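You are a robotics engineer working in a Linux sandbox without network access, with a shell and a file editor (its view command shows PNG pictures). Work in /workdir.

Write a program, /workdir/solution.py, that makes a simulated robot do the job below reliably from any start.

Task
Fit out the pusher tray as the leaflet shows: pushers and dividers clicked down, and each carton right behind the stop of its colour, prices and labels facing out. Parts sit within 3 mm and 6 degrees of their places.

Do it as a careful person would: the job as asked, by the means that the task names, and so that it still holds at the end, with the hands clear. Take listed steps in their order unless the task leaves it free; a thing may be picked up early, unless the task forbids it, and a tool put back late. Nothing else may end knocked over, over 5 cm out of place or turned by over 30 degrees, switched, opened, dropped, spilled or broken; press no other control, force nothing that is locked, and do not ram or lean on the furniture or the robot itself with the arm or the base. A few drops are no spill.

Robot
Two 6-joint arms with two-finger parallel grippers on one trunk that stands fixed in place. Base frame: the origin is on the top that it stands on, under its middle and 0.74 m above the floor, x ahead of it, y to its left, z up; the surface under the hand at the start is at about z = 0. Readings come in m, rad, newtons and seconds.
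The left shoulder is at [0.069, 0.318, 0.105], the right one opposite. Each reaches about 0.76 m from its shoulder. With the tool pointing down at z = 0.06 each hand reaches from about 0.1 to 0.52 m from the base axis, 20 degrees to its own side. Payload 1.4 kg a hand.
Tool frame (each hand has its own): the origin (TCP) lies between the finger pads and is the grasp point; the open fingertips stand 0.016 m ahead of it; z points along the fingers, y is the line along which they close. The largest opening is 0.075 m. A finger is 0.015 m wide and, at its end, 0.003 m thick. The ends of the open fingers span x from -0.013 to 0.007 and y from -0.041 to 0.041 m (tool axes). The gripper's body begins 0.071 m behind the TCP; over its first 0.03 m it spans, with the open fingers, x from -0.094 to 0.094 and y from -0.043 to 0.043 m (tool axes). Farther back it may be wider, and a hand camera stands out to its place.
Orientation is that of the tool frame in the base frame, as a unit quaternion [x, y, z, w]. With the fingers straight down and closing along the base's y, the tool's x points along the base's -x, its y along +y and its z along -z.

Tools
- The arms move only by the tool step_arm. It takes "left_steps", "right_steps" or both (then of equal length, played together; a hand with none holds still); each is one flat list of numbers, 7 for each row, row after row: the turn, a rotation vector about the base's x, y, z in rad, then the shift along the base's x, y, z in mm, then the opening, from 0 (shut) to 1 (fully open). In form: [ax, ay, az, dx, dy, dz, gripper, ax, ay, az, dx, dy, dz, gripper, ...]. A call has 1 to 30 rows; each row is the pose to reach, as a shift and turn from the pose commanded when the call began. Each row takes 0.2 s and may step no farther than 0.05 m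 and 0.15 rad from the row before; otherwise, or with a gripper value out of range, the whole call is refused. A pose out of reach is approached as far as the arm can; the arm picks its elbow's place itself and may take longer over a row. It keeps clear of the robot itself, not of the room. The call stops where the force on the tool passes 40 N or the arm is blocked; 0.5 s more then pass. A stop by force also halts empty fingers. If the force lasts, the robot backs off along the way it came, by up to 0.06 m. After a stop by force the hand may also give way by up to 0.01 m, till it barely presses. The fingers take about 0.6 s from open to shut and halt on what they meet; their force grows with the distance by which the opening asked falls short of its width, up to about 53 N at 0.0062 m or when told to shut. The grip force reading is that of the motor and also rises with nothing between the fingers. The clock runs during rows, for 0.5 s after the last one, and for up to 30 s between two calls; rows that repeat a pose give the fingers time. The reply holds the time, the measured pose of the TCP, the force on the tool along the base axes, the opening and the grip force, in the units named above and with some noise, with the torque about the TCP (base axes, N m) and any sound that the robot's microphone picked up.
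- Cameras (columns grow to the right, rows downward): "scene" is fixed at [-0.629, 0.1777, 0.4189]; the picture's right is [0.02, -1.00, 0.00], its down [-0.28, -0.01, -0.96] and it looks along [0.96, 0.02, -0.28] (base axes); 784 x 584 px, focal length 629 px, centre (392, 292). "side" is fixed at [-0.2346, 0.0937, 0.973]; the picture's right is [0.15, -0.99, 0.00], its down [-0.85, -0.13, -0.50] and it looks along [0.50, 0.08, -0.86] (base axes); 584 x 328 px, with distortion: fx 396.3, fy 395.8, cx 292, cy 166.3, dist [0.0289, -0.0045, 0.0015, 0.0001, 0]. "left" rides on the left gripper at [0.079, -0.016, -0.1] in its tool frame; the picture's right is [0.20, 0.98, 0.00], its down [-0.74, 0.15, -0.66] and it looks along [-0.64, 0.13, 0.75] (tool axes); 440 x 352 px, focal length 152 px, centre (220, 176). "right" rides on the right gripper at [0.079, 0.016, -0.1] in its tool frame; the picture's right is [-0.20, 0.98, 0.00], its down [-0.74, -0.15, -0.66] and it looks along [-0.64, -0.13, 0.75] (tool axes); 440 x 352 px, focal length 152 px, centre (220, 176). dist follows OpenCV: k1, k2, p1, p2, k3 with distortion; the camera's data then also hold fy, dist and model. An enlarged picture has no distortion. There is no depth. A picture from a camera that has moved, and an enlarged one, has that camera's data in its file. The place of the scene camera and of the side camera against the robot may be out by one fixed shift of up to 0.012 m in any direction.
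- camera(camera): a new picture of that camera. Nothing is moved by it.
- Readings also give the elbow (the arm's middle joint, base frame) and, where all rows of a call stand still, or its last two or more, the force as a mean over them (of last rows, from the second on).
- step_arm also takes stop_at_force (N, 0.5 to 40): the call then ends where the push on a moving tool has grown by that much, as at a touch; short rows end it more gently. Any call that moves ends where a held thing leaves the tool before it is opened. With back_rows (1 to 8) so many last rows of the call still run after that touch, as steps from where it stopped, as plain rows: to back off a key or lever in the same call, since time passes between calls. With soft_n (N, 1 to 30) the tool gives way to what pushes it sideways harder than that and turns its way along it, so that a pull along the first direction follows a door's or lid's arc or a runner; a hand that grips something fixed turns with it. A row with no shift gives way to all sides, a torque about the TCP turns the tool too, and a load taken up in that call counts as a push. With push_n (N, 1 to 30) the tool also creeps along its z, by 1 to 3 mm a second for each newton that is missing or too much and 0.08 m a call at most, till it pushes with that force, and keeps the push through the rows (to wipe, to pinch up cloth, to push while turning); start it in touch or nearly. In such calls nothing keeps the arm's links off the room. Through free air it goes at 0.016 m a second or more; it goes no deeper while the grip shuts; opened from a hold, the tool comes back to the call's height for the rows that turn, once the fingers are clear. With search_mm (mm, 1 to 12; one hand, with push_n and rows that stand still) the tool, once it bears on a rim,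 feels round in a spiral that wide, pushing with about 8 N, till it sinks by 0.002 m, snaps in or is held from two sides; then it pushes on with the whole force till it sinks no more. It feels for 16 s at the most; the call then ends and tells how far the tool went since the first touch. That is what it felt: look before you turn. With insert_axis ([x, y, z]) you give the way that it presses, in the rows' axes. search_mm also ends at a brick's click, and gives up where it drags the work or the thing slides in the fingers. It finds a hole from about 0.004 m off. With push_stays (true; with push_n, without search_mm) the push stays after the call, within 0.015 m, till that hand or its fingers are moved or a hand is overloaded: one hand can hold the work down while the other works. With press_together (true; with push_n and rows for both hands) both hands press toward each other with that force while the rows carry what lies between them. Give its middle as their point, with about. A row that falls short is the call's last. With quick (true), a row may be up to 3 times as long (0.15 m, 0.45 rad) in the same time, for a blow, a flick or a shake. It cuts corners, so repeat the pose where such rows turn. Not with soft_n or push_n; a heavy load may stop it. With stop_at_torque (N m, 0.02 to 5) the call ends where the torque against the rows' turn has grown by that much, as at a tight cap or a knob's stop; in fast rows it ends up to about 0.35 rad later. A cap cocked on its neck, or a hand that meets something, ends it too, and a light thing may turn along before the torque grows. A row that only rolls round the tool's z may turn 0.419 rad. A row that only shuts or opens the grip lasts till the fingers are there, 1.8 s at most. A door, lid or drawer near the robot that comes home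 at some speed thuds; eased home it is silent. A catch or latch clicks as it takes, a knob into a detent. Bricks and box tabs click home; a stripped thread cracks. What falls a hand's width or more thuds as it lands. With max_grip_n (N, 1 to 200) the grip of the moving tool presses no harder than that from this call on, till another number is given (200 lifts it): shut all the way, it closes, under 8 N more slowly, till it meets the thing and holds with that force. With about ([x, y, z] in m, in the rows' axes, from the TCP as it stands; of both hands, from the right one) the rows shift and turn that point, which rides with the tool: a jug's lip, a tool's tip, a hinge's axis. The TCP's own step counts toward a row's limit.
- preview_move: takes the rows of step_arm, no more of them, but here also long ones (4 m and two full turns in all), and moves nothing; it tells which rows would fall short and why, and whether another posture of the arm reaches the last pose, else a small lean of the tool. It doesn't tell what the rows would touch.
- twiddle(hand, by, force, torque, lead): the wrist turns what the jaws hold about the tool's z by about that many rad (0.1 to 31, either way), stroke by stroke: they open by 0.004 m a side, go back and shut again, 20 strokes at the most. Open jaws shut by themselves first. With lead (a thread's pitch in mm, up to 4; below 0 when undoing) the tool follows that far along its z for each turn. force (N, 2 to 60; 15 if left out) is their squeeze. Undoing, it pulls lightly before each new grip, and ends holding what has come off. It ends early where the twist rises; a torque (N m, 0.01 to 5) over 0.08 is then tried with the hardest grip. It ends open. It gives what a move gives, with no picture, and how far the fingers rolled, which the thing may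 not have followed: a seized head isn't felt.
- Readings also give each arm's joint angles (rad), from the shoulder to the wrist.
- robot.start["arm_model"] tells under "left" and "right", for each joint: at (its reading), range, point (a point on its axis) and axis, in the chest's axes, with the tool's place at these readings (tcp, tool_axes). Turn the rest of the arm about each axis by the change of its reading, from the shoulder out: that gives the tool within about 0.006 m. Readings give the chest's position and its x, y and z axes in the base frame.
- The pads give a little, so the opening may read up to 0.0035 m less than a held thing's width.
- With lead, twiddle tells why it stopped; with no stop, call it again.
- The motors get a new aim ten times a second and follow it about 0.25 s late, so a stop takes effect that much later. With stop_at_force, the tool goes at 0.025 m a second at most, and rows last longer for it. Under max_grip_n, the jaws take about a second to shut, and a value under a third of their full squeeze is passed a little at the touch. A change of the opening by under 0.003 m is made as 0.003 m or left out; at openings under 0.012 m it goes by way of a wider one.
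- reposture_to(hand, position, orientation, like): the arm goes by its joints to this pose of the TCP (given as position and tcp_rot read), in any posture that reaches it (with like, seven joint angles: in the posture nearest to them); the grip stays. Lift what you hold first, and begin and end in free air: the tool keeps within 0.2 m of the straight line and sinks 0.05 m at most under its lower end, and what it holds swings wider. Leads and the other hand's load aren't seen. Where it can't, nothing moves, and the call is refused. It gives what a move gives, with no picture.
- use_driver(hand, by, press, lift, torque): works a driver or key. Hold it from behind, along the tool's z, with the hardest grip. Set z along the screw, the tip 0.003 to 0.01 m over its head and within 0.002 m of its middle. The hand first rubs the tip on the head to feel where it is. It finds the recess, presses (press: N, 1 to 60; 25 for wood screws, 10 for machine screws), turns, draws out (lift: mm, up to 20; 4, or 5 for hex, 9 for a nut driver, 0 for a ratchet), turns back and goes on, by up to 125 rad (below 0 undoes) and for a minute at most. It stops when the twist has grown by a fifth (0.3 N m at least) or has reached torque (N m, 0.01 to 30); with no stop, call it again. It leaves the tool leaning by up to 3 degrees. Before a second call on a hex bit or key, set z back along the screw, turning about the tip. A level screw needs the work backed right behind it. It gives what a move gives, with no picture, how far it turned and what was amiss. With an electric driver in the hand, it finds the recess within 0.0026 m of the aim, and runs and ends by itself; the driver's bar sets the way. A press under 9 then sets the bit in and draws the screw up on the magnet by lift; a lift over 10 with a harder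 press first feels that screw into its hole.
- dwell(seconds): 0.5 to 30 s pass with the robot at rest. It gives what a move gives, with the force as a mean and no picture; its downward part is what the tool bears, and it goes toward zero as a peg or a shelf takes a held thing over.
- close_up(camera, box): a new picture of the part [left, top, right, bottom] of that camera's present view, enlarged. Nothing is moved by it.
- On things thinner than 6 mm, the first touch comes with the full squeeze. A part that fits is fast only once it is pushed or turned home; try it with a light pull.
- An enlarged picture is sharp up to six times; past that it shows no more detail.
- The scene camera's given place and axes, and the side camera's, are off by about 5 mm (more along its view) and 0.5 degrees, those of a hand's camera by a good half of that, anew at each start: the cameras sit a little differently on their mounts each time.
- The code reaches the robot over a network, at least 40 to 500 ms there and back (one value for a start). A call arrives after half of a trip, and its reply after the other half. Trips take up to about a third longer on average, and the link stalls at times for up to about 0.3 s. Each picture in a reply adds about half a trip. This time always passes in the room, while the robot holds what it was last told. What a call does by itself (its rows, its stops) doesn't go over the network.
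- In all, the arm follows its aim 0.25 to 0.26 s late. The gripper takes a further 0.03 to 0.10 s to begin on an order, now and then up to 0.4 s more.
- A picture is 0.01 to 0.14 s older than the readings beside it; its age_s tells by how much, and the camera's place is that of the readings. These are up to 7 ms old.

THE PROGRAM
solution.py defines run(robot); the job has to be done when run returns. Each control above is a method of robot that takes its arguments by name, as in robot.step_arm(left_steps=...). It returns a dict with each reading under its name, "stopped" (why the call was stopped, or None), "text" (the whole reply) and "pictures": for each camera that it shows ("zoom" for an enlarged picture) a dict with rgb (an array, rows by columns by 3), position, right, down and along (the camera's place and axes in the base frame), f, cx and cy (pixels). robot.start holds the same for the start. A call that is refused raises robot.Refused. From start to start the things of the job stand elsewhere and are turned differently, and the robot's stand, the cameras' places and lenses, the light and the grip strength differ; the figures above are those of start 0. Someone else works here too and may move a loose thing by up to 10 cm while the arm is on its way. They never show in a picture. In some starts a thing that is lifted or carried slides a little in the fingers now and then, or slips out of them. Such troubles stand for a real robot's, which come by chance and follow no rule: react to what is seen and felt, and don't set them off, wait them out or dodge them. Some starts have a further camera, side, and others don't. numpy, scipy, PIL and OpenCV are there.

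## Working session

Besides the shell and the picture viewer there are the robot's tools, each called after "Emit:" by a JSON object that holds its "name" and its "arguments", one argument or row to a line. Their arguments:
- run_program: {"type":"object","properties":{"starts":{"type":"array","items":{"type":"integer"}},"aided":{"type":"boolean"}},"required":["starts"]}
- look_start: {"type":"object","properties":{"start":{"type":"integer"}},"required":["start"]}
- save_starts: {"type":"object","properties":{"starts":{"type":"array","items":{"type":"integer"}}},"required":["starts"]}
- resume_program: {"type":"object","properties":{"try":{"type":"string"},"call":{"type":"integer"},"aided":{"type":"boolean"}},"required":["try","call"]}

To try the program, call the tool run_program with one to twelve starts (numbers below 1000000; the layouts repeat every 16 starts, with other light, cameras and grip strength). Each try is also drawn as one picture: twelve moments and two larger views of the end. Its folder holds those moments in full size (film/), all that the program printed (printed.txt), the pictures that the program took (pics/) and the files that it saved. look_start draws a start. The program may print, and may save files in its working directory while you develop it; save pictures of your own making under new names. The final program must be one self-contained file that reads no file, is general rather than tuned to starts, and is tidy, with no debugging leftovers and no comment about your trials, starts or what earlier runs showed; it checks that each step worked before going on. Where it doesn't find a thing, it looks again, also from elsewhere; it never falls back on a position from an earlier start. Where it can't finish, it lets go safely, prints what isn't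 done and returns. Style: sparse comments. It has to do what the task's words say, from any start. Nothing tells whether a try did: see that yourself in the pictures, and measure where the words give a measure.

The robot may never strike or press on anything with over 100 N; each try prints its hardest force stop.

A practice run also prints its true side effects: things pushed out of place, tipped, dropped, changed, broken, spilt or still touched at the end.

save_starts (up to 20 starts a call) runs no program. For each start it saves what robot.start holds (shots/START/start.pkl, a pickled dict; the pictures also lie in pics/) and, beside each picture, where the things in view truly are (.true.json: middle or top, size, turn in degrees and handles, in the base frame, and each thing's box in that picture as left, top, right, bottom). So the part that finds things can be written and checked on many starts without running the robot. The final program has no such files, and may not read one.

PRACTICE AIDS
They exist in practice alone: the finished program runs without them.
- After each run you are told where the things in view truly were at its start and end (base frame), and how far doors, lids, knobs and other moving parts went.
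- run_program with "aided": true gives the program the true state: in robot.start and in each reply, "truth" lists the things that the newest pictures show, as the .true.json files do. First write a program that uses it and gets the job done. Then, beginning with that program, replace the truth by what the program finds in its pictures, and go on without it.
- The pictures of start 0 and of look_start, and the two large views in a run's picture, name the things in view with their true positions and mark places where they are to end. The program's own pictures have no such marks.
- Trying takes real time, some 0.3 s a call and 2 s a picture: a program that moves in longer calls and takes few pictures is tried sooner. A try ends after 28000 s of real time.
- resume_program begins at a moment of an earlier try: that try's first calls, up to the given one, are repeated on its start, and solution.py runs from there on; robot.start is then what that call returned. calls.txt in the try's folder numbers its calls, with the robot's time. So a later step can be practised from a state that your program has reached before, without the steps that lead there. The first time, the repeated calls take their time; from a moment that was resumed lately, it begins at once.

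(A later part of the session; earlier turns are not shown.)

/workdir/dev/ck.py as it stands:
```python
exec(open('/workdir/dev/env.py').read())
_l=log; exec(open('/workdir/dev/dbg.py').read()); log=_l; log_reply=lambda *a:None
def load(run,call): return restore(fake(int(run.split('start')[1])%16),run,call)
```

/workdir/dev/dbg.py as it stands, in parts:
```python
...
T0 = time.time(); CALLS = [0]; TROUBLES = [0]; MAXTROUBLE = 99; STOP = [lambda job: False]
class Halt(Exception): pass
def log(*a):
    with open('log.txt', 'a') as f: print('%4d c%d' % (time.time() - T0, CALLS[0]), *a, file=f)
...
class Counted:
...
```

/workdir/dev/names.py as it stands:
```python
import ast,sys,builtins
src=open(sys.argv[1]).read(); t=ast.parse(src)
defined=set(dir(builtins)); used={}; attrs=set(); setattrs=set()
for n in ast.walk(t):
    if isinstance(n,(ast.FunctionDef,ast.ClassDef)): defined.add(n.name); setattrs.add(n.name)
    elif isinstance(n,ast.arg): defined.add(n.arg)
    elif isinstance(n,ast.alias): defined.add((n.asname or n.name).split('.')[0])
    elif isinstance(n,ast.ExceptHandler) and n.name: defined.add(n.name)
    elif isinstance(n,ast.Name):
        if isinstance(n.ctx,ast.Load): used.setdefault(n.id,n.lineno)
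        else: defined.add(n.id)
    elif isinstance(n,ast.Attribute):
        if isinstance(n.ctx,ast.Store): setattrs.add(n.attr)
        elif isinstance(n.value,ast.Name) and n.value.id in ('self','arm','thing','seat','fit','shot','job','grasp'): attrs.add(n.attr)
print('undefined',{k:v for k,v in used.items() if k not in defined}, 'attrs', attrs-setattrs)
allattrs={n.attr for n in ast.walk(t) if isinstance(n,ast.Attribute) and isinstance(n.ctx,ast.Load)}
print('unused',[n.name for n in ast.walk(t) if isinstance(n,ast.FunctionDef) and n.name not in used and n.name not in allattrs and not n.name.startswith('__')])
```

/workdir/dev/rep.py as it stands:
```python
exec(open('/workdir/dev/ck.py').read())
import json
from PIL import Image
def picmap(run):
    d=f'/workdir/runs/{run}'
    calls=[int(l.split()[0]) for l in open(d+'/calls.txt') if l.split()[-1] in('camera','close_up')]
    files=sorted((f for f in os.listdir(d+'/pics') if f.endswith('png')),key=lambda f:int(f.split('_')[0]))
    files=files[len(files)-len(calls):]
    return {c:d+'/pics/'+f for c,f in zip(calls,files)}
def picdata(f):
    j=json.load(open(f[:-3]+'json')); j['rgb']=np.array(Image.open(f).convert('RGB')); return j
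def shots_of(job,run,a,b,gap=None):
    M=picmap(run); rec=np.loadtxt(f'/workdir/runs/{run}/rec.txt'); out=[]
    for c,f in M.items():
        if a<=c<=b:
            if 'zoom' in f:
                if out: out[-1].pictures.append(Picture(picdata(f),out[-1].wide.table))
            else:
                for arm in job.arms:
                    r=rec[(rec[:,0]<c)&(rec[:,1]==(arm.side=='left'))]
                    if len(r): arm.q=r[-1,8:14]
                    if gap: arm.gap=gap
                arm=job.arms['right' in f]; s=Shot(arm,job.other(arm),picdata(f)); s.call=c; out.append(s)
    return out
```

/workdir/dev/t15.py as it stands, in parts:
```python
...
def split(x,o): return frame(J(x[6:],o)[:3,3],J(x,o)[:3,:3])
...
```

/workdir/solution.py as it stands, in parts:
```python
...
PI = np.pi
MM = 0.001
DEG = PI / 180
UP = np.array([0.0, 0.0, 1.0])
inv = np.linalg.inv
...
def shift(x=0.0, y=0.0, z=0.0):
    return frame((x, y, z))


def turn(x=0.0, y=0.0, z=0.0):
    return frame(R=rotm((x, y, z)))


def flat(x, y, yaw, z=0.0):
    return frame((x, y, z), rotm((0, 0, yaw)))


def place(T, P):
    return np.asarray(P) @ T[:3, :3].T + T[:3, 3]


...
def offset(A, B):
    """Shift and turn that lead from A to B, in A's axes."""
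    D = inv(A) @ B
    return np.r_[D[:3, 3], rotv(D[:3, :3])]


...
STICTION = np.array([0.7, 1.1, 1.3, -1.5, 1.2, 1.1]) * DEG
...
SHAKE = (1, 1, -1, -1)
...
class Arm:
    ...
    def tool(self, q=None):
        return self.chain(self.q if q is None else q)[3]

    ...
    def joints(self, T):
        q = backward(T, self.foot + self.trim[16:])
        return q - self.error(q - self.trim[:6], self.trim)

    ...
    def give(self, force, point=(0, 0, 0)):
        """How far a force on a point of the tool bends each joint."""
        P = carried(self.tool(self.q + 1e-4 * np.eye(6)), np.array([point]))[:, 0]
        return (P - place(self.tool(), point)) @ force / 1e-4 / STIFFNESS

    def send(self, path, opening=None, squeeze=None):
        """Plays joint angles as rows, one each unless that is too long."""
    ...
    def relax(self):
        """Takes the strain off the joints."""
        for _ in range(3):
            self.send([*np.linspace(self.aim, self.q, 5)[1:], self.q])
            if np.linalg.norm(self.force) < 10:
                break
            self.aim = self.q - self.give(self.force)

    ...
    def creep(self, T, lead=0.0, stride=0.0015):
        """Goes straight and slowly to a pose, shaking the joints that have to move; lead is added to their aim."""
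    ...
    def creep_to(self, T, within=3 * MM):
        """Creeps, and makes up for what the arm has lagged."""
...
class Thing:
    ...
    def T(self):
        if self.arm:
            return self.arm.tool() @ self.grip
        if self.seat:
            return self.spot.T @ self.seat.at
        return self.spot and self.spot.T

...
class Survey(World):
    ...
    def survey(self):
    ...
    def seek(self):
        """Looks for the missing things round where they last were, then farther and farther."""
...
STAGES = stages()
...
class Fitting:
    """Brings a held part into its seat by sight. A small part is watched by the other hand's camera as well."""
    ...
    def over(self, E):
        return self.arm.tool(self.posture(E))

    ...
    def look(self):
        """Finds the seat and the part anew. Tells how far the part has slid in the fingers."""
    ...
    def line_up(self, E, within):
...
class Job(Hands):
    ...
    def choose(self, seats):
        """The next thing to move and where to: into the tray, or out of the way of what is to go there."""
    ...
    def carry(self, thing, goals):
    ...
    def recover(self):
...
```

```bash
cd /workdir; python3 dev/t74.py 028_start67 028_start70 028_start71 028_start72 028_start73 028_start74 028_start76 028_start78 028_start79 2>&1 | cut -c1-260
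```

```text
== 028_start67 camera trim [ 0.8 -1.8 -4.   0.1  0.2  0.1]

  p 170 l[-0,65,29 w25 t15: (0.7,2.7|-0.1 z11) (0.7,3.6|-0.3 z11) OK(1.0,-1.0|-0.2 z2) 
  p 250 l[-1,65,27 w25 t15: (-0.7,2.9|0.1 z11) (0.3,3.1|-0.2 z11) OK(1.0,-0.7|0.0 z2) 
  p 332 l[-1,64,29 w25 t15: (-0.9,2.7|-0.1 z11) (-0.4,2.6|-0.0 z11) (0.0,3.3|-0.0 z11) (-1.2,1.7|0.0 z11) (-1.4,1.9|0.2 z12) OK(0.4,-0.9|-0.0 z3) 
  d 406 l[-0,28,40 w3 t15: (0.1,9.3|0.1 z6) (0.5,7.1|0.0 z6) (1.6,6.4|-0.0 z7) (-0.3,6.5|0.1 z8) (1.0,7.4|-0.1 z7) (-0.2,4.1|-0.1 z7) OK(0.1,-1.7|-0.1 z4) 
  d 493 l[1,-31,40 w3 t45: OK(-0.4,-0.1|0.3 z1) 
  d 531 l[-1,5,41 w3 t31: (0.6,1.7|-0.1 z8) (0.4,1.2|0.1 z8) (0.1,2.4|-0.1 z8) (-0.1,1.3|-0.2 z8) (0.1,7.2|-0.2 z7) (-0.3,1.0|0.1 z7) (0.9,0.8|-0.0 z6) (-0.4,7.8|-0.2 z8) 
  d 602 l[0,4,40 w3 t30: (-0.1,0.8|0.0 z8) (-0.2,2.0|-0.0 z10) (-0.1,1.6|0.1 z9) (-1.7,2.0|-0.1 z10) (-1.8,4.5|-0.1 z11) (-0.1,0.9|-0.1 z8) (0.5,0.7|-0.1 z8) (-3.4,5.6|-0.0 z10) 
  d 674 l[0,4,40 w3 t31: (0.1,1.2|-0.1 z10) (0.2,2.0|-0.2 z9) (1.1,2.5|0.0 z8) (-0.3,1.9|0.0 z8) (-0.7,8.8|-0.4 z7) (0.5,1.5|-0.2 z7) (0.3,1.4|-0.1 z8) (-0.6,7.5|-0.3 z7) 
  d 745 l[0,4,40 w3 t32: (-2.4,4.2|0.1 z10) (-1.5,3.4|0.1 z10) (0.1,2.5|0.1 z9) (-2.2,3.6|-0.2 z11) (-2.4,11.9|-0.4 z6) (-2.4,1.9|-0.0 z10) (1.0,2.1|0.1 z7) (-2.2,5.3|-0.0 z10) 
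  d 845 l[-1,26,40 w3 t15: (0.6,-0.9|0.1 z6) 
== 028_start70 camera trim [-0.6  0.5  1.2 -0.  -0.1  0. ]

  p 164 l[-1,61,26 w25 t14: (-0.2,1.6|-0.1 z10) (-0.6,2.9|-0.1 z11) (0.2,2.3|0.1 z11) OK(0.2,-0.7|-0.2 z2) 
  p 227 l[-1,65,33 w25 t15: (-0.1,1.9|0.1 z11) OK(0.3,-0.3|-0.2 z2) 
  p 365 l[-1,63,27 w25 t14: OK(0.5,-0.8|-0.1 z2) 
  d 407 l[-1,-4,45 w3 t29: (1.0,2.0|-0.1 z7) (0.7,1.5|-0.0 z7) (0.3,1.3|-0.0 z7) (-1.5,2.7|-0.0 z10) (-2.0,10.0|-0.3 z7) OK(0.3,-0.3|0.1 z1) 
  d 473 l[0,6,43 w3 t30: (0.7,-0.2|-0.1 z7) (1.4,0.7|-0.3 z8) (0.0,0.6|0.0 z7) (-0.1,1.5|-0.2 z8) (-0.4,8.2|-0.1 z7) OK(-0.3,-0.7|-0.1 z2) 
  d 544 l[-0,-7,42 w3 t45: (-0.1,0.9|0.0 z9) (0.0,0.4|0.0 z7) (0.6,1.0|-0.1 z7) (-0.6,1.9|0.0 z8) (0.0,8.6|0.1 z6) OK(0.2,-0.1|0.1 z1) 
  d 606 l[-0,6,36 w3 t45: (0.2,1.9|0.1 z8) (-0.5,0.8|0.1 z8) (0.9,1.3|0.0 z7) (-3.1,8.4|0.0 z9) (0.3,2.0|0.1 z9) (-1.8,3.4|-0.2 z9) OK(0.9,-0.1|-0.1 z1) 
== 028_start71 camera trim [ 0.3  1.5  2.7 -0.  -0.   0. ]

  p 175 r[0,64,29 w25 t15: OK(-0.1,-0.8|0.0 z2) 
  p 241 l[-0,65,26 w25 t15: OK(0.2,-0.7|-0.0 z2) 
  p 306 l[-1,63,30 w25 t15: (0.6,-0.9|-0.1 z6) 
  d 350 l[-0,27,42 w3 t15: OK(0.3,0.6|-0.0 z2) 
  d 386 l[1,26,42 w3 t15: OK(0.6,-0.3|-0.1 z3) 
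  d 424 l[-0,27,44 w3 t15: OK(0.0,0.3|-0.0 z2) 
  d 462 l[-0,-28,43 w3 t15: OK(-0.2,-0.6|-0.1 z2) 
== 028_start72 camera trim [-1.7  1.6 -0.8 -0.3 -0.1  0.1]

  p 171 l[-0,63,30 w25 t15: OK(0.6,-0.3|-0.2 z2) 
  p 211 l[-0,64,29 w25 t0: OK(0.6,0.1|-0.1 z2) 
  p 280 l[-1,66,28 w25 t0: OK(0.1,-0.3|0.0 z3) 
  d 375 l[-0,28,41 w3 t15: OK(0.4,-1.6|-0.1 z2) 
  d 432 l[0,-27,40 w3 t15: OK(-0.1,-0.3|-0.0 z3) 
  d 485 l[-0,27,41 w3 t15: OK(-0.0,-0.4|0.1 z3) 
  d 537 l[0,27,41 w3 t15: (0.2,-1.2|0.0 z5) 
== 028_start73 camera trim [-0.6  0.8 -0.7 -0.2 -0.   0. ]

  p 160 l[-1,64,28 w25 t14: OK(-0.2,-0.9|-0.2 z2) 
  p 228 l[-1,61,27 w25 t14: OK(0.8,-1.2|-0.1 z4) 
  p 296 l[-1,64,29 w25 t15: (-0.1,0.4|-0.1 z10) OK(0.8,-0.7|-0.1 z2) 
  d 346 l[-1,-5,41 w3 t29: OK(-1.1,0.2|0.1 z0) 
  d 381 l[1,5,41 w3 t30: (0.2,0.7|-0.1 z7) OK(0.6,0.3|0.0 z2) 
  d 423 l[-0,-31,41 w3 t45: OK(0.4,0.5|-0.1 z1) 
  d 498 l[-1,-27,40 w3 t15: OK(0.1,-0.3|0.1 z2) 
== 028_start74 camera trim [-2.2 -0.8 -3.4 -0.1 -0.1 -0. ]

  p 198 l[-0,65,27 w25 t14: OK(-0.0,-0.3|-0.3 z2) 
  p 243 r[-1,69,27 w25 t29: 
  p 244 r[-1,69,27 w25 t29: 
  p 245 r[-1,69,27 w25 t29: 
  p 246 r[-1,69,27 w25 t29: 
  p 271 r[1,67,30 w25 t5: OK(-0.6,-0.2|-0.0 z2) 
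  p 385 l[-1,65,27 w25 t14: OK(-0.1,-2.0|0.1 z3) 
  d 430 l[-0,27,41 w3 t15: (0.5,-1.5|0.1 z6) OK(-0.2,-4.1|0.4 z4) 
  d 483 l[0,-26,43 w3 t16: (-0.0,-1.2|0.2 z5) 
  d 523 l[-0,28,43 w3 t15: (-0.1,-2.2|-0.0 z6) (0.5,-1.5|0.0 z6) (1.0,-2.0|-0.2 z5) 
  d 596 l[-2,-25,48 w3 t15: (1.8,5.2|-0.1 z9) (1.4,4.2|0.1 z9) (1.4,0.8|-0.2 z9) (-0.3,-1.0|0.3 z8) (1.8,1.5|-0.2 z9) (0.3,-2.1|-0.0 z6) (0.7,-0.3|0.0 z6) (0.0,2.7|0.2 z9) 
  d 673 l[-2,-25,51 w3 t1: (0.4,-0.3|-0.1 z6) (0.9,-0.5|-0.2 z6) (0.9,0.0|-0.1 z6) (-0.8,2.0|-0.1 z15) (1.1,-0.0|-0.1 z6) (0.5,-0.5|-0.1 z6) (0.7,-0.2|0.1 z6) (0.1,-0.4|0.0 z9) 
== 028_start76 camera trim [-2.9  0.1 -2.5 -0.1  0.   0.2]

  p 164 l[0,64,28 w25 t14: OK(-0.1,-0.8|-0.1 z2) 
  p 277 l[-1,65,29 w25 t15: (-0.9,1.8|0.2 z11) (-0.5,2.6|0.0 z12) OK(0.8,-0.3|-0.2 z2) 
  p 358 l[-1,63,30 w25 t14: OK(0.6,-0.9|-0.1 z2) 
  d 404 l[-1,30,39 w3 t30: (-0.5,1.1|0.2 z7) (-0.1,0.4|-0.1 z7) (0.6,0.8|-0.2 z8) (-0.4,7.9|-0.0 z6) 
  d 492 l[0,-26,43 w3 t15: (0.7,8.1|0.2 z7) (0.9,7.5|-0.1 z8) (1.5,-0.6|-0.0 z8) (-1.1,1.8|0.3 z12) (-0.2,10.0|0.2 z10) (-0.4,0.3|-0.1 z10) (0.9,-1.0|0.0 z5) 
  d 571 l[0,-7,38 w3 t30: OK(0.3,-0.1|0.1 z1) 
  d 609 l[0,-26,45 w3 t13: (0.4,-1.6|-0.0 z5) 
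== 028_start78 camera trim [-0.5  2.5  2.2 -0.3  0.2  0. ]

  p 188 l[-1,64,28 w25 t14: (-1.6,2.1|0.1 z11) (0.5,-0.2|-0.1 z9) OK(0.5,-1.4|-0.1 z2) 
  p 268 l[-0,65,29 w25 t15: OK(0.7,-1.0|0.0 z2) 
  p 358 l[-0,63,26 w25 t14: OK(-0.3,-2.1|-0.0 z2) 
  d 402 l[0,-31,36 w3 t29: OK(0.6,0.2|0.0 z3) 
  d 443 l[0,-3,42 w3 t30: (0.8,1.4|0.0 z7) OK(0.3,-0.6|0.1 z2) 
  d 483 l[1,-7,39 w3 t45: OK(0.2,0.7|-0.1 z1) 
  d 521 l[0,-66,41 w3 t43: (0.6,0.6|0.0 z8) (0.9,0.3|0.0 z8) (-1.5,5.9|-0.3 z8) (0.5,0.2|0.2 z9) (-4.3,6.8|-0.4 z8) (0.6,-0.3|-0.2 z10) (0.6,-0.6|-0.1 z10) (-6.2,8.1|-0.3 z10) 
  d 594 l[-1,-60,38 w3 t40: (0.3,-0.5|0.2 z8) (0.9,1.3|-0.1 z10) (1.2,1.1|-0.2 z10) (-6.2,8.4|-0.5 z9) (-3.9,9.2|-0.6 z10) (1.1,-1.5|0.1 z7) (0.8,-3.6|0.3 z6) (-1.4,2.3|0.0 z12) 
  d 692 l[0,-27,42 w3 t15: OK(0.7,0.2|-0.1 z2) 
== 028_start79 camera trim [ 2.  -2.9 -4.4 -0.7  0.1 -0. ]

  p 188 l[0,63,45 w25 t0: OK(-0.1,-0.0|0.1 z3) 
  p 230 l[-0,64,29 w25 t0: OK(0.2,-0.7|0.0 z2) 
  p 296 l[0,67,29 w25 t0: OK(0.3,-1.0|0.0 z2) 
  d 336 l[-1,-27,40 w3 t15: (0.0,-2.6|-0.1 z5) (-0.4,-1.1|-0.0 z5) OK(0.8,-0.8|-0.1 z3) 
  d 392 l[1,25,41 w3 t15: OK(0.5,-0.4|-0.1 z3) 
  d 428 l[-0,26,43 w3 t0: OK(-0.0,0.2|-0.2 z4) 
  d 466 l[1,-25,42 w3 t0: OK(0.1,-0.4|-0.0 z3) 
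```

```bash
cd /workdir; grep -l "search_mm" -r dev src_0* runs/*/*.py 2>/dev/null | head; ls runs/003* runs/010* | head -40; grep -l -i "spiral\|felt\|first touch" runs/*/printed.txt runs/*/log.txt 2>/dev/null | head; grep -c search_mm runs/*/calls.txt | grep -v ':0' | head
```

```text
dev/e2.py
runs/021_start32/solution.py
runs/021_start34/solution.py
runs/021_start35/solution.py
runs/021_start38/solution.py
runs/003_start13:
calls.txt
film
film.png
pics
printed.txt
solution.py

runs/003_start7:
calls.txt
film
film.png
pics
printed.txt
solution.py

runs/010_start13:
calls.txt
film
film.png
held0.png
log.txt
m0.png
m1.png
m2.png
m3.png
m4.png
pics
printed.txt
seen0.png
solution.py
runs/021_start32/log.txt
runs/021_start34/log.txt
```

```bash
cd /workdir; cat dev/e2.py; grep -i -B3 -A3 "spiral\|felt\|first touch" runs/021_start3[24]/log.txt | cut -c1-420 | head -70
```

```text
def dithers(robot):
    arms = [Arm(robot, s) for s in ('left', 'right')]; rng = np.random.default_rng(int(os.getcwd()[-2:]))
    def both(paths):
        for i in range(0, len(paths[0]), 30):
            k = {}
            for a, p in zip(arms, paths):
                A, *poses = forward(np.array([a.aim, *p[i:i + 30]]))[3]
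                k[a.side + '_steps'] = np.ravel([np.r_[rotv(T[:3, :3] @ A[:3, :3].T), (T - A)[:3, 3] / MM, 1] for T in poses]).tolist(); a.aim = p[i:i + 30][-1]
            o = robot.step_arm(**k)
            for a in arms: a.read(o)
            if o['stopped'] or 'out of reach' in o['text']: log(o['text'])
    def go(Q):
        n = max(len(a.steps(q)) for a, q in zip(arms, Q)); return [list(np.linspace(a.aim, q, n + 1)[1:]) for a, q in zip(arms, Q)]
    both(go([np.array([a.q[0], -0.3, 1.7, 1.3, PI / 2, 0]) for a in arms]))
    V = [(22, 1.5, .6, [1, 1, -1, -1]), (22, 2.0, .7, [1, 1, -1, -1]), (12, 1.8, .8, [1, 1, -1, -1]), (16, 3, 1, [1, -1]), (16, 2, 1, [1, -1]), (10, 2.5, 1.5, [1, -1]), (16, 1.6, 1.6, [1, -1]), (16, 4.5, 1, [1, -1])]
    rec = []
    for r in (0.2, 0.35, 0.48):
        Q = [a.joints(frame(a.foot + (r * np.cos(.5), np.sign(a.foot[1]) * r * np.sin(.5), .19), rotm((0, 0, np.sign(a.foot[1]) * .8)) @ rotm((0, PI - .35, 0)))) for a in arms]
        both(go(Q))
        for rep in range(4):
            for v, (n, a0, a1, pat) in enumerate(V):
                d = rng.choice([-2.5, 2.5], 6) * DEG; size = np.linspace(a0, a1, n) * np.resize(pat, n)
                both([[q + d / 2] + [q + d] * 3 + [q + d / 2, q] + list(q + size[:, None] * STICTION) + [q] * 2 for q in Q])
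                rec.append((r, v, Q, [a.q for a in arms])); pickle.dump(rec, open('d.pkl', 'wb'))

def seeks(robot):
    job = Job(robot); job.survey(); seat = STAGES[1][1]
    thing, goals = job.choose([seat]); _, ((arm, grasp, X, how), *rest), skew = Planner(job, thing, goals).search()
    job.pick(thing, arm, grasp, skew); checkpoint(job)
    S = job.tray.T @ seat.at; flip = inv(S) @ X
    over = lambda E: arm.tool(seat.posture(arm, S, E, flip @ inv(thing.grip)))
    job.descend(arm, over(shift(z=.03))); checkpoint(job)
    for mode, dx in [(m, d) for d in (2.5, -3.5, 0, -2) for m in ('search', 'sweep')]:
        arm.settle(over(shift(z=.02)), 3 * MM); S = job.sight(arm, seat)[1].T @ seat.at
        arm.settle(over(shift(dx * MM, 0, .016)))
        T = over(np.eye(4)); rel = lambda: offset(S, arm.tool() @ thing.grip @ inv(flip)) * U
        log('MODE', mode, dx, rel())
        if mode == 'search':
            o = robot.step_arm(**{arm.side + '_steps': [0.] * 7 * 2}, push_n=8, search_mm=5, insert_axis=[0, 0, -1]); arm.read(o); arm.aim = arm.q
            log(' '.join(l for l in o['text'].split('\n') if not l.startswith(('right', 'chest', 'left_j', 'left_e')))); log('  ->', rel())
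        else:
            arm.creep(over(shift(dx * MM, 0, -.002))); log('  down', rel(), arm.force)
            for x in (4, -4):
                if rel()[2] < 5: break
                arm.creep(over(shift((dx + x) * MM, 0, -.002)), stride=.0007); log('  sweep', x, rel(), arm.force)
        arm.send(arm.steps(arm.q) + [arm.q] * 2); arm.creep(shift(z=.022) @ arm.tool(), stride=.003); log('  up', rel(), arm.force)
        checkpoint(job)

def run(robot):
    robot = Counted(robot)
    (seeks if os.getcwd()[-2:] in ('32', '34') else dithers)(robot)
    import resource; log('mem', resource.getrusage(resource.RUSAGE_SELF).ru_maxrss / 1e3)
runs/021_start32/log.txt- 324 c170    tray 0.90 561 [ 1.9  0.4 -0.5  0.1  0.  -0.1]
runs/021_start32/log.txt- 345 c173    settle 2 [ 0.3  0.1  0.   0.1 -0.  -0. ]
runs/021_start32/log.txt- 345 c173 MODE search 2.5 [ 2.5 -0.2 15.9  0.  -0.1  0. ]
runs/021_start32/log.txt: 368 c174 clock: 408.6 left_position: [0.3837, 0.2094, 0.056] left_tcp_rot: [0.43, 0.894, -0.046, 0.115] left_contact_force: [3.1, -1.3, 11.2] left_mean force: [-0.09, -0.38, 8.45] left_wrist_torque: [0.39, 0.37, 0.06] left_finger_gap: 0.0022 left_grasp_force: 53.4 left joints allow a turn about the tool's z of: [1.396, -2.793] the left tool went since the first touch: [0.001, -0.0023, -0.004
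runs/021_start32/log.txt- 368 c174   -> [2.7 4.4 5.9 1.4 2.1 0.1]
runs/021_start32/log.txt- 375 c176   up [ 4.5 -2.2  9.5  0.2  2.1  0.9] [ 0.2  0.7 -1.9]
runs/021_start32/log.txt- 375 c176 CK
--
runs/021_start32/log.txt- 452 c194    tray 0.84 549 [ 1.6  0.4 -0.2  0.2  0.  -0.1]
runs/021_start32/log.txt- 468 c196    settle 1 [ 0.1  0.5 -1.   0.1  0.2  0. ]
runs/021_start32/log.txt- 468 c196 MODE search -3.5 [-3.9 -0.5 16.9 -0.2 -0.1 -0.1]
runs/021_start32/log.txt: 497 c197 clock: 505.4 left_position: [0.3864, 0.2271, 0.0599] left_tcp_rot: [0.421, 0.889, -0.076, 0.166] left_contact_force: [1.1, -2.1, 8.0] left_mean force: [0.46, -1.05, 8.44] left_wrist_torque: [0.2, 0.35, 0.06] left_finger_gap: 0.0022 left_grasp_force: 53.0 left joints allow a turn about the tool's z of: [1.396, -2.793] the left tool went since the first touch: [-0.0024, 0.0091, 0.0014
runs/021_start32/log.txt- 497 c197   -> [-11.2  -5.9  14.5   5.4   1.4   0.5]
runs/021_start32/log.txt- 505 c199   up [ -5.6 -22.1  14.1   1.4   0.4   1. ] [-1.2 -1.1 -1.8]
runs/021_start32/log.txt- 505 c199 CK
--
runs/021_start32/log.txt- 589 c217    tray 0.84 547 [ 1.5  0.5 -0.4  0.2  0.  -0.1]
runs/021_start32/log.txt- 597 c218    settle 0 [ 0.1 -0.7  0.9  0.1  0.1  0.2]
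runs/021_start32/log.txt- 597 c218 MODE search 0 [ 0.8  0.1 15.1 -0.1 -0.  -0.2]
runs/021_start32/log.txt: 608 c219 clock: 585.4 left_position: [0.3844, 0.2136, 0.052] left_tcp_rot: [0.426, 0.889, -0.077, 0.146] left_contact_force: [-1.7, 0.3, 0.3] left_mean force: [-2.17, 1.9, 7.18] left_wrist_torque: [0.05, -0.01, -0.01] left_finger_gap: 0.0022 left_grasp_force: 53.1 left joints allow a turn about the tool's z of: [1.396, -2.793] the left tool went since the first touch: [-0.0016, 0.0014, -0.00
runs/021_start32/log.txt- 608 c219   -> [ 0.8 -0.1  5.5  1.   0.5 -0.1]
runs/021_start32/log.txt- 615 c221   up [ 3.1 -2.7 19.9 -0.2 -0.2  0. ] [-0.7  0.1 -2.3]
runs/021_start32/log.txt- 615 c221 CK
--
runs/021_start32/log.txt- 680 c237    tray 0.84 550 [ 1.6  0.5 -0.3  0.1  0.  -0.1]
runs/021_start32/log.txt- 703 c240    settle 2 [-0.9  0.5 -0.3  0.  -0.1  0.2]
runs/021_start32/log.txt- 703 c240 MODE search -2 [-2.5  0.8 16.6  0.1  0.  -0.2]
runs/021_start32/log.txt: 730 c241 clock: 676.3 left_position: [0.387, 0.2224, 0.0574] left_tcp_rot: [0.419, 0.893, -0.058, 0.154] left_contact_force: [3.1, -3.0, 8.9] left_mean force: [0.5, -1.04, 8.44] left_wrist_torque: [0.29, 0.28, 0.07] left_finger_gap: 0.0022 left_grasp_force: 53.5 left joints allow a turn about the tool's z of: [1.396, -2.793] the left tool went since the first touch: [-0.0014, 0.0058, -0.0009
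runs/021_start32/log.txt- 730 c241   -> [-9.2 -2.8 11.9  4.1  2.7  1.2]
runs/021_start32/log.txt- 738 c243   up [ -0.1 -21.2  13.1   0.7   0.1   1.1] [ 0.  -0.5  0.9]
runs/021_start32/log.txt- 738 c243 CK
--
runs/021_start34/log.txt- 276 c165    tray 0.84 219 [ 1.4 -0.8  0.2  0.3  0.   0. ]
runs/021_start34/log.txt- 295 c168    settle 2 [ 1.1  0.1  0.6 -0.1 -0.   0.2]
runs/021_start34/log.txt- 295 c168 MODE search 2.5 [ 2.3 -0.6 14.9  0.   0.2 -0.1]
runs/021_start34/log.txt: 322 c169 clock: 346.4 left_position: [0.4481, 0.2568, 0.058] left_tcp_rot: [0.372, 0.881, -0.106, 0.272] left_contact_force: [-3.8, -1.9, 6.0] left_mean force: [-3.09, 2.07, 8.42] left_wrist_torque: [0.25, 0.26, 0.0] left_finger_gap: 0.0021 left_grasp_force: 50.4 left joints allow a turn about the tool's z of: [1.222, -2.793] the left tool went since the first touch: [-0.0012, 0.0014, -0.003
runs/021_start34/log.txt- 322 c169   -> [-1.5  1.2  3.8  4.2  1.2  0.6]
runs/021_start34/log.txt- 328 c171   up [-1.8 -0.1  8.5  4.1 -0.3  0.8] [-0.9 -0.5 -1.4]
runs/021_start34/log.txt- 328 c171 CK
--
runs/021_start34/log.txt- 399 c188    tray 0.84 226 [ 1.3 -0.7  0.2  0.3 -0.   0. ]
runs/021_start34/log.txt- 417 c191    settle 2 [ 0.3  0.9 -1.3 -0.1  0.  -0.4]
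runs/021_start34/log.txt- 417 c191 MODE search -3.5 [-4.4 -1.  17.  -0.  -0.1  0.4]
runs/021_start34/log.txt: 442 c192 clock: 444.0 left_position: [0.4521, 0.2629, 0.0623] left_tcp_rot: [0.354, 0.878, -0.093, 0.308] left_contact_force: [1.6, -4.1, 7.7] left_mean force: [-0.03, -0.41, 8.36] left_wrist_torque: [0.31, 0.4, 0.18] left_finger_gap: 0.0021 left_grasp_force: 51.2 left joints allow a turn about the tool's z of: [1.396, -2.793] the left tool went since the first touch: [-0.0012, 0.0028, -0.00
runs/021_start34/log.txt- 442 c192   -> [-10.3  -0.    8.9   5.7   3.8   3.1]
runs/021_start34/log.txt- 449 c194   up [ -0.5 -15.8   7.5   2.8   1.    2.2] [ 0.9 -0.5  1. ]
runs/021_start34/log.txt- 449 c194 CK
--
runs/021_start34/log.txt- 511 c209    tray 0.82 205 [ 0.8 -1.1  0.1  0.3 -0.   0.1]
runs/021_start34/log.txt- 532 c212    settle 2 [-0.1 -0.6 -0.1  0.2 -0.2  0.1]
runs/021_start34/log.txt- 532 c212 MODE search 0 [ 0.7  0.1 16.1  0.2 -0.1 -0.2]
runs/021_start34/log.txt: 558 c213 clock: 530.5 left_position: [0.4533, 0.255, 0.0607] left_tcp_rot: [0.363, 0.861, -0.116, 0.337] left_contact_force: [-3.3, 1.7, 9.9] left_mean force: [0.08, -0.56, 8.21] left_wrist_torque: [-0.25, -0.11, -0.11] left_finger_gap: 0.002 left_grasp_force: 51.1 left joints allow a turn about the tool's z of: [1.396, -2.793] the left tool went since the first touch: [0.0015, -0.0001, -0.0
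runs/021_start34/log.txt- 558 c213   -> [-4.7  6.8  9.3  6.3  3.6  1.1]
runs/021_start34/log.txt- 565 c215   up [-2.2  3.5 12.9  4.5  2.8  2.1] [-0.8  0.4  1. ]
runs/021_start34/log.txt- 565 c215 CK
--
runs/021_start34/log.txt- 646 c232    tray 0.82 199 [ 1.1 -1.2 -0.1  0.3 -0.   0. ]
runs/021_start34/log.txt- 666 c235    settle 2 [ 0.6 -0.1  0.9  0.2  0.1 -0.2]
runs/021_start34/log.txt- 666 c235 MODE search -2 [-1.7 -0.  14.9 -0.1 -0.3  0. ]
runs/021_start34/log.txt: 694 c236 clock: 628.8 left_position: [0.4567, 0.2577, 0.06] left_tcp_rot: [0.365, 0.855, -0.133, 0.343] left_contact_force: [-3.7, -2.7, 8.5] left_mean force: [-1.07, -0.18, 8.38] left_wrist_torque: [0.24, 0.25, -0.01] left_finger_gap: 0.0021 left_grasp_force: 51.1 left joints allow a turn about the tool's z of: [1.396, -2.793] the left tool went since the first touch: [0.0025, -0.001, -0.00
runs/021_start34/log.txt- 694 c236   -> [-8.4  6.1  9.3  5.1  2.2  0.4]
runs/021_start34/log.txt- 701 c238   up [-11.1  -0.   13.1   3.6   1.4   1. ] [-1.1 -0.3  0.7]
runs/021_start34/log.txt- 701 c238 CK
```

```bash
cd /workdir; sed -n 20p runs/028_start67/truth.jsonl | cut -c1-900; awk '$2>="c531" && $2<="c560"' runs/028_start67/log.txt | cut -c1-200 | head -50; cat dev/rep.py
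```

```text
[72, [{"name": "shelf tray", "centre": [0.383, 0.105, 0.013], "yaw": -132.0, "tilt": 0}, {"name": "red lane stop", "centre": [0.388, 0.372, 0.034], "yaw": -155.0, "tilt": 0}, {"name": "hot spice carton", "centre": [0.079, -0.127, 0.048], "yaw": -107.0, "tilt": 0}, {"name": "green lane stop", "centre": [0.529, 0.439, 0.034], "yaw": -155.0, "tilt": 0}, {"name": "stew spice carton", "centre": [0.187, 0.146, 0.048], "yaw": -110.0, "tilt": 0}, {"name": "blue lane stop", "centre": [0.458, 0.405, 0.034], "yaw": -155.0, "tilt": 0}, {"name": "fish spice carton", "centre": [0.089, 0.106, 0.048], "yaw": -164.0, "tilt": 0}, {"name": "pusher track", "centre": [0.516, 0.018, 0.017], "yaw": 120.0, "tilt": 0}, {"name": "pusher track", "centre": [0.143, -0.071, 0.017], "yaw": -137.0, "tilt": 0}, {"name": "pusher track", "centre": [0.293, -0.263, 0.017], "yaw": -115.0, "tilt": 0}, {"name": "shelf divider"
2842 c531    grip 0.79 119 [ 1.2 -0.7 -0.9  0.4 -1.   0. ] gap 2.2
2842 c531 CK
2842 c531 STEP divider held 0.6 l[-1,5,41 w3 t31] 0
2854 c535    tray left 0.73 357 [ 0.3  0.  -0.6 -0.1  0.1  0. ]
2854 c535    grip 0.77 147 [-1.   0.7  1.3 -0.2 -0.   0.3] gap 2.2
2864 c536    settle 0 [ 2.4  0.1  2.6  0.3  0.6 -0. ] 2.1
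2867 c538    tray left 0.72 372 [-0.6 -0.1 -0.7 -0.3 -0.   0.1]
2867 c538    grip 0.79 146 [ 0.1 -0.1  0.3 -0.   0.1 -0.1] gap 2.2
2878 c539    settle 0 [ 1.8 -0.2  1.3 -0.1  0.3 -0.2] 1.5
2898 c541    creep [0.5 0.3 1. ] [ 0.3 -0.2  0.3] [ 0.4 -0.5 -0.5]
2909 c542    settle 0 [1.5 0.  0.  0.1 0.1 0. ] 1.4
2915 c545    tray left 0.77 622 [-0.1 -0.4 -0.6 -0.3  0.   0.1]
2915 c545    grip 0.80 177 [ 0.6  0.6 -0.3 -0.1 -0.4 -0.3] gap 2.2
2925 c546    lower -0.001 [ 0.6 -1.3  7.7] [ 0.1 -0.6  0.1] [-0.6  0.7  3.7] set()
2944 c548    settle 0 [ 1.1 -0.8  1.6  0.1  0.3 -0.3] 1.4
2951 c551    tray left 0.75 580 [ 0.3 -0.3 -0.4 -0.3  0.   0.1]
2951 c551    grip 0.82 181 [-0.1 -0.   0.3  0.1  0.1 -0.1] gap 2.2
2961 c552    lower -0.001 [ 0.3 -0.9  7.8] [-0.1 -0.5 -0. ] [-0.8  0.   4. ] set()
2980 c554    settle 0 [ 1.2 -0.5  0.9  0.2  0.3  0.2] 1.4
2985 c557    tray left 0.77 628 [ 0.7 -0.3 -0.5 -0.3  0.  -0. ]
2985 c557    grip 0.82 180 [-0.2 -0.1 -0.   0.1  0.2  0. ] gap 2.2
2994 c558    lower -0.001 [ 1.8 -0.7  8.3] [-0.1 -0.8  0.2] [-2.3  0.5  3.2] set()
3014 c560    settle 0 [ 0.2 -0.2  0.6 -0.1 -0.1 -0.3] 0.7
exec(open('/workdir/dev/ck.py').read())
import json
from PIL import Image
def picmap(run):
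    d=f'/workdir/runs/{run}'
    calls=[int(l.split()[0]) for l in open(d+'/calls.txt') if l.split()[-1] in('camera','close_up')]
    files=sorted((f for f in os.listdir(d+'/pics') if f.endswith('png')),key=lambda f:int(f.split('_')[0]))
    files=files[len(files)-len(calls):]
    return {c:d+'/pics/'+f for c,f in zip(calls,files)}
def picdata(f):
    j=json.load(open(f[:-3]+'json')); j['rgb']=np.array(Image.open(f).convert('RGB')); return j
def shots_of(job,run,a,b,gap=None):
    M=picmap(run); rec=np.loadtxt(f'/workdir/runs/{run}/rec.txt'); out=[]
    for c,f in M.items():
        if a<=c<=b:
            if 'zoom' in f:
                if out: out[-1].pictures.append(Picture(picdata(f),out[-1].wide.table))
            else:
                for arm in job.arms:
                    r=rec[(rec[:,0]<c)&(rec[:,1]==(arm.side=='left'))]
                    if len(r): arm.q=r[-1,8:14]
                    if gap: arm.gap=gap
                arm=job.arms['right' in f]; s=Shot(arm,job.other(arm),picdata(f)); s.call=c; out.append(s)
    return out
```

```bash
cd /workdir; cat > dev/e3.py <<'EOF'
TRUTH = [None]
class Counted2(Counted):
    def __getattr__(s, n):
        g = Counted.__getattr__(s, n)
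        def f(**k):
            o = g(**k)
            if n == 'camera' and o.get('truth'): TRUTH[0] = o['truth']
            return o
        return f
def rub(arm, T, push=4.0, rows=12, size=1.0):
    q = arm.joints(T) - push * arm.give(UP)
    path = np.vstack([np.linspace(arm.aim, q, rows - 3)[1:], [q] * 4])
    arm.send([*path + np.outer(np.resize(SHAKE, rows), STICTION) * size, q])
def state(F, tag):
    X = inv(F.S) @ F.thing.T @ inv(F.flip)
    log('    .', tag, offset(np.eye(4), X) * U, 'h %.1f' % ((F.arm.tool() - F.over(np.eye(4)))[2, 3] * 1e3), F.S[:3, :3].T @ F.arm.force)
    return (F.arm.tool() - F.over(np.eye(4)))[2, 3]
def vA(F, B):
    B = B @ shift(y=-0.7 * MM); F.line_up(B @ shift(z=.016), 1.2 * MM); state(F, 'start')
    F.arm.creep(F.over(B @ shift(z=-MM))); state(F, 'down')
def vB(F, B):
    B = B @ shift(y=-0.7 * MM); F.line_up(B @ shift(z=.016), 1.2 * MM); state(F, 'start')
    F.arm.creep(F.over(B @ shift(z=2 * MM))); h = state(F, 'down')
    for x, y in [(0, 0), (0, -4), (0, 4), (2.5, 0), (-2.5, 0), (0, -5), (0, 3)]:
        if h < 3.5 * MM: break
        rub(F.arm, F.over(B @ shift(x * MM, y * MM, min(h, .0097)))); h = state(F, 'rub %.1f %.1f' % (x, y))
def vC(F, B):
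    s = 1 if (F.flip @ inv(F.thing.grip))[1, 3] > -0.01 else -1
    tip = turn(x=s * 2.2 * DEG)
    F.line_up(B @ shift(0, s * 2.5 * MM, .018) @ tip, 1.2 * MM); state(F, 'start')
    F.arm.creep(F.over(B @ shift(0, s * 2.5 * MM, .005) @ tip)); h = state(F, 'down')
    rub(F.arm, F.over(B @ shift(0, -s * 5 * MM, .0065) @ tip), 3.0); h = state(F, 'slide')
    F.arm.creep(F.over(B @ shift(0, -s * 2 * MM, -MM))); h = state(F, 'level')
    for x in (2.5, -2.5):
        if h < 3.5 * MM: break
        rub(F.arm, F.over(B @ shift(x * MM, -s * 4 * MM, min(h, .0097)))); h = state(F, 'rub %.1f' % x)
def vD(F, B):
    arm = F.arm; B = B @ shift(y=-0.7 * MM); F.line_up(B @ shift(z=.016), 1.2 * MM); state(F, 'start')
    arm.creep(F.over(B @ shift(z=6 * MM))); h = state(F, 'down')
    rng = np.random.default_rng(CALLS[0])
    for rep in range(2):
        k = np.arange(28); size = np.minimum(1, (k + 1) / 10) * (1 + .6 * rep)
        Q = np.array([arm.joints(F.over(B @ shift(1.8 * a * MM * np.sin(2 * PI * i / 9.3), -3.5 * a * MM * np.sin(2 * PI * i / 14), .007))) for i, a in zip(k, size)])
        Q = Q - 3 * arm.give(UP) + 1.3 * np.outer(np.resize(SHAKE, 28), STICTION) * np.repeat(rng.choice([-1, 1], (7, 6)), 4, 0)
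        arm.send([*Q, arm.joints(F.over(B @ shift(z=.007))) - 3 * arm.give(UP)]); h = state(F, 'jig')
        if h < 3.5 * MM: break
def trials(F):
    arm, thing = F.arm, F.thing; rng = np.random.default_rng(int(os.getcwd().split('start')[-1]))
    for E in F.seat.entry[:-1]:
        F.line_up(E, 2 * MM); arm.creep_to(F.over(F.seat.entry[-1]))
    n = 0
    while time.time() - T0 < LIMIT:
        b = rng.uniform(-1, 1, 3) * (1.0, 2.0, 0.25); B = flat(b[0] * MM, b[1] * MM, b[2] * DEG)
        for v in rng.permutation(VARIANTS):
            t = time.time(); arm.heard = set(); log('TRIAL', v.__name__, b, 'grip', (F.flip @ inv(thing.grip))[:3, 3] * 1e3)
            try:
                v(F, B); t = time.time() - t; h = state(F, 'end'); F.look()
                ends = place(inv(F.S) @ thing.T @ inv(F.flip), [(0, -.085, 0), (0, .085, 0)])[:, 2] * 1e3
                c = min((x for x in TRUTH[0] if thing.name in x['name']), key=lambda x: np.linalg.norm(np.array(x['centre']) - thing.T[:3, 3]))
                log('RESULT', v.__name__, b, 'h %.1f' % (h * 1e3), 'ends', ends, 'true', c['centre'][2], c['tilt'], arm.heard, '%.0f s' % t)
                if arm.snapped: raise Halt()
                arm.creep(F.over(F.seat.entry[-1]))
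            except Trouble as e:
                log('TROUBLE', e); n += 1
                if n > 4 or not arm.load: raise Halt()
                arm.relax(); arm.creep(shift(z=.012) @ arm.tool())
    raise Halt()
def run(robot):
    robot = Counted2(robot); job = Job(robot); Fitting.insert = trials
    start = int(os.getcwd().split('start')[-1]); seats = [STAGES[a][b] for a, b in PLAN[start]]
    for _ in range(6):
        try:
            if job.table is None: job.survey()
            job.seek(); held = [t for t in job.things if t.arm]
            job.carry(*((held[0], seats) if held else job.choose(seats)))
        except Trouble as e:
            log('TROUBLE', e); job.recover()
        except Halt: break
EOF
cat > /tmp/set.py <<'EOF'
LIMIT = 2900; VARIANTS = [vA, vB, vC, vD]
PLAN = {83: [(1, 0)], 86: [(1, 2)], 90: [(1, 3)], 92: [(1, 1)], 94: [(1, 0)], 99: [(0, 1)], 102: [(0, 0)], 108: [(0, 2)], 87: [(0, 2)]}
EOF
cat src/*.py dev/dbg.py dev/e3.py /tmp/set.py > solution.py; python3 dev/names.py solution.py
```

```text
undefined {} attrs {'WEIGHTS', 'PROBES', 'CELL'}
unused ['restore', 'persistent_id', 'persistent_load']
```

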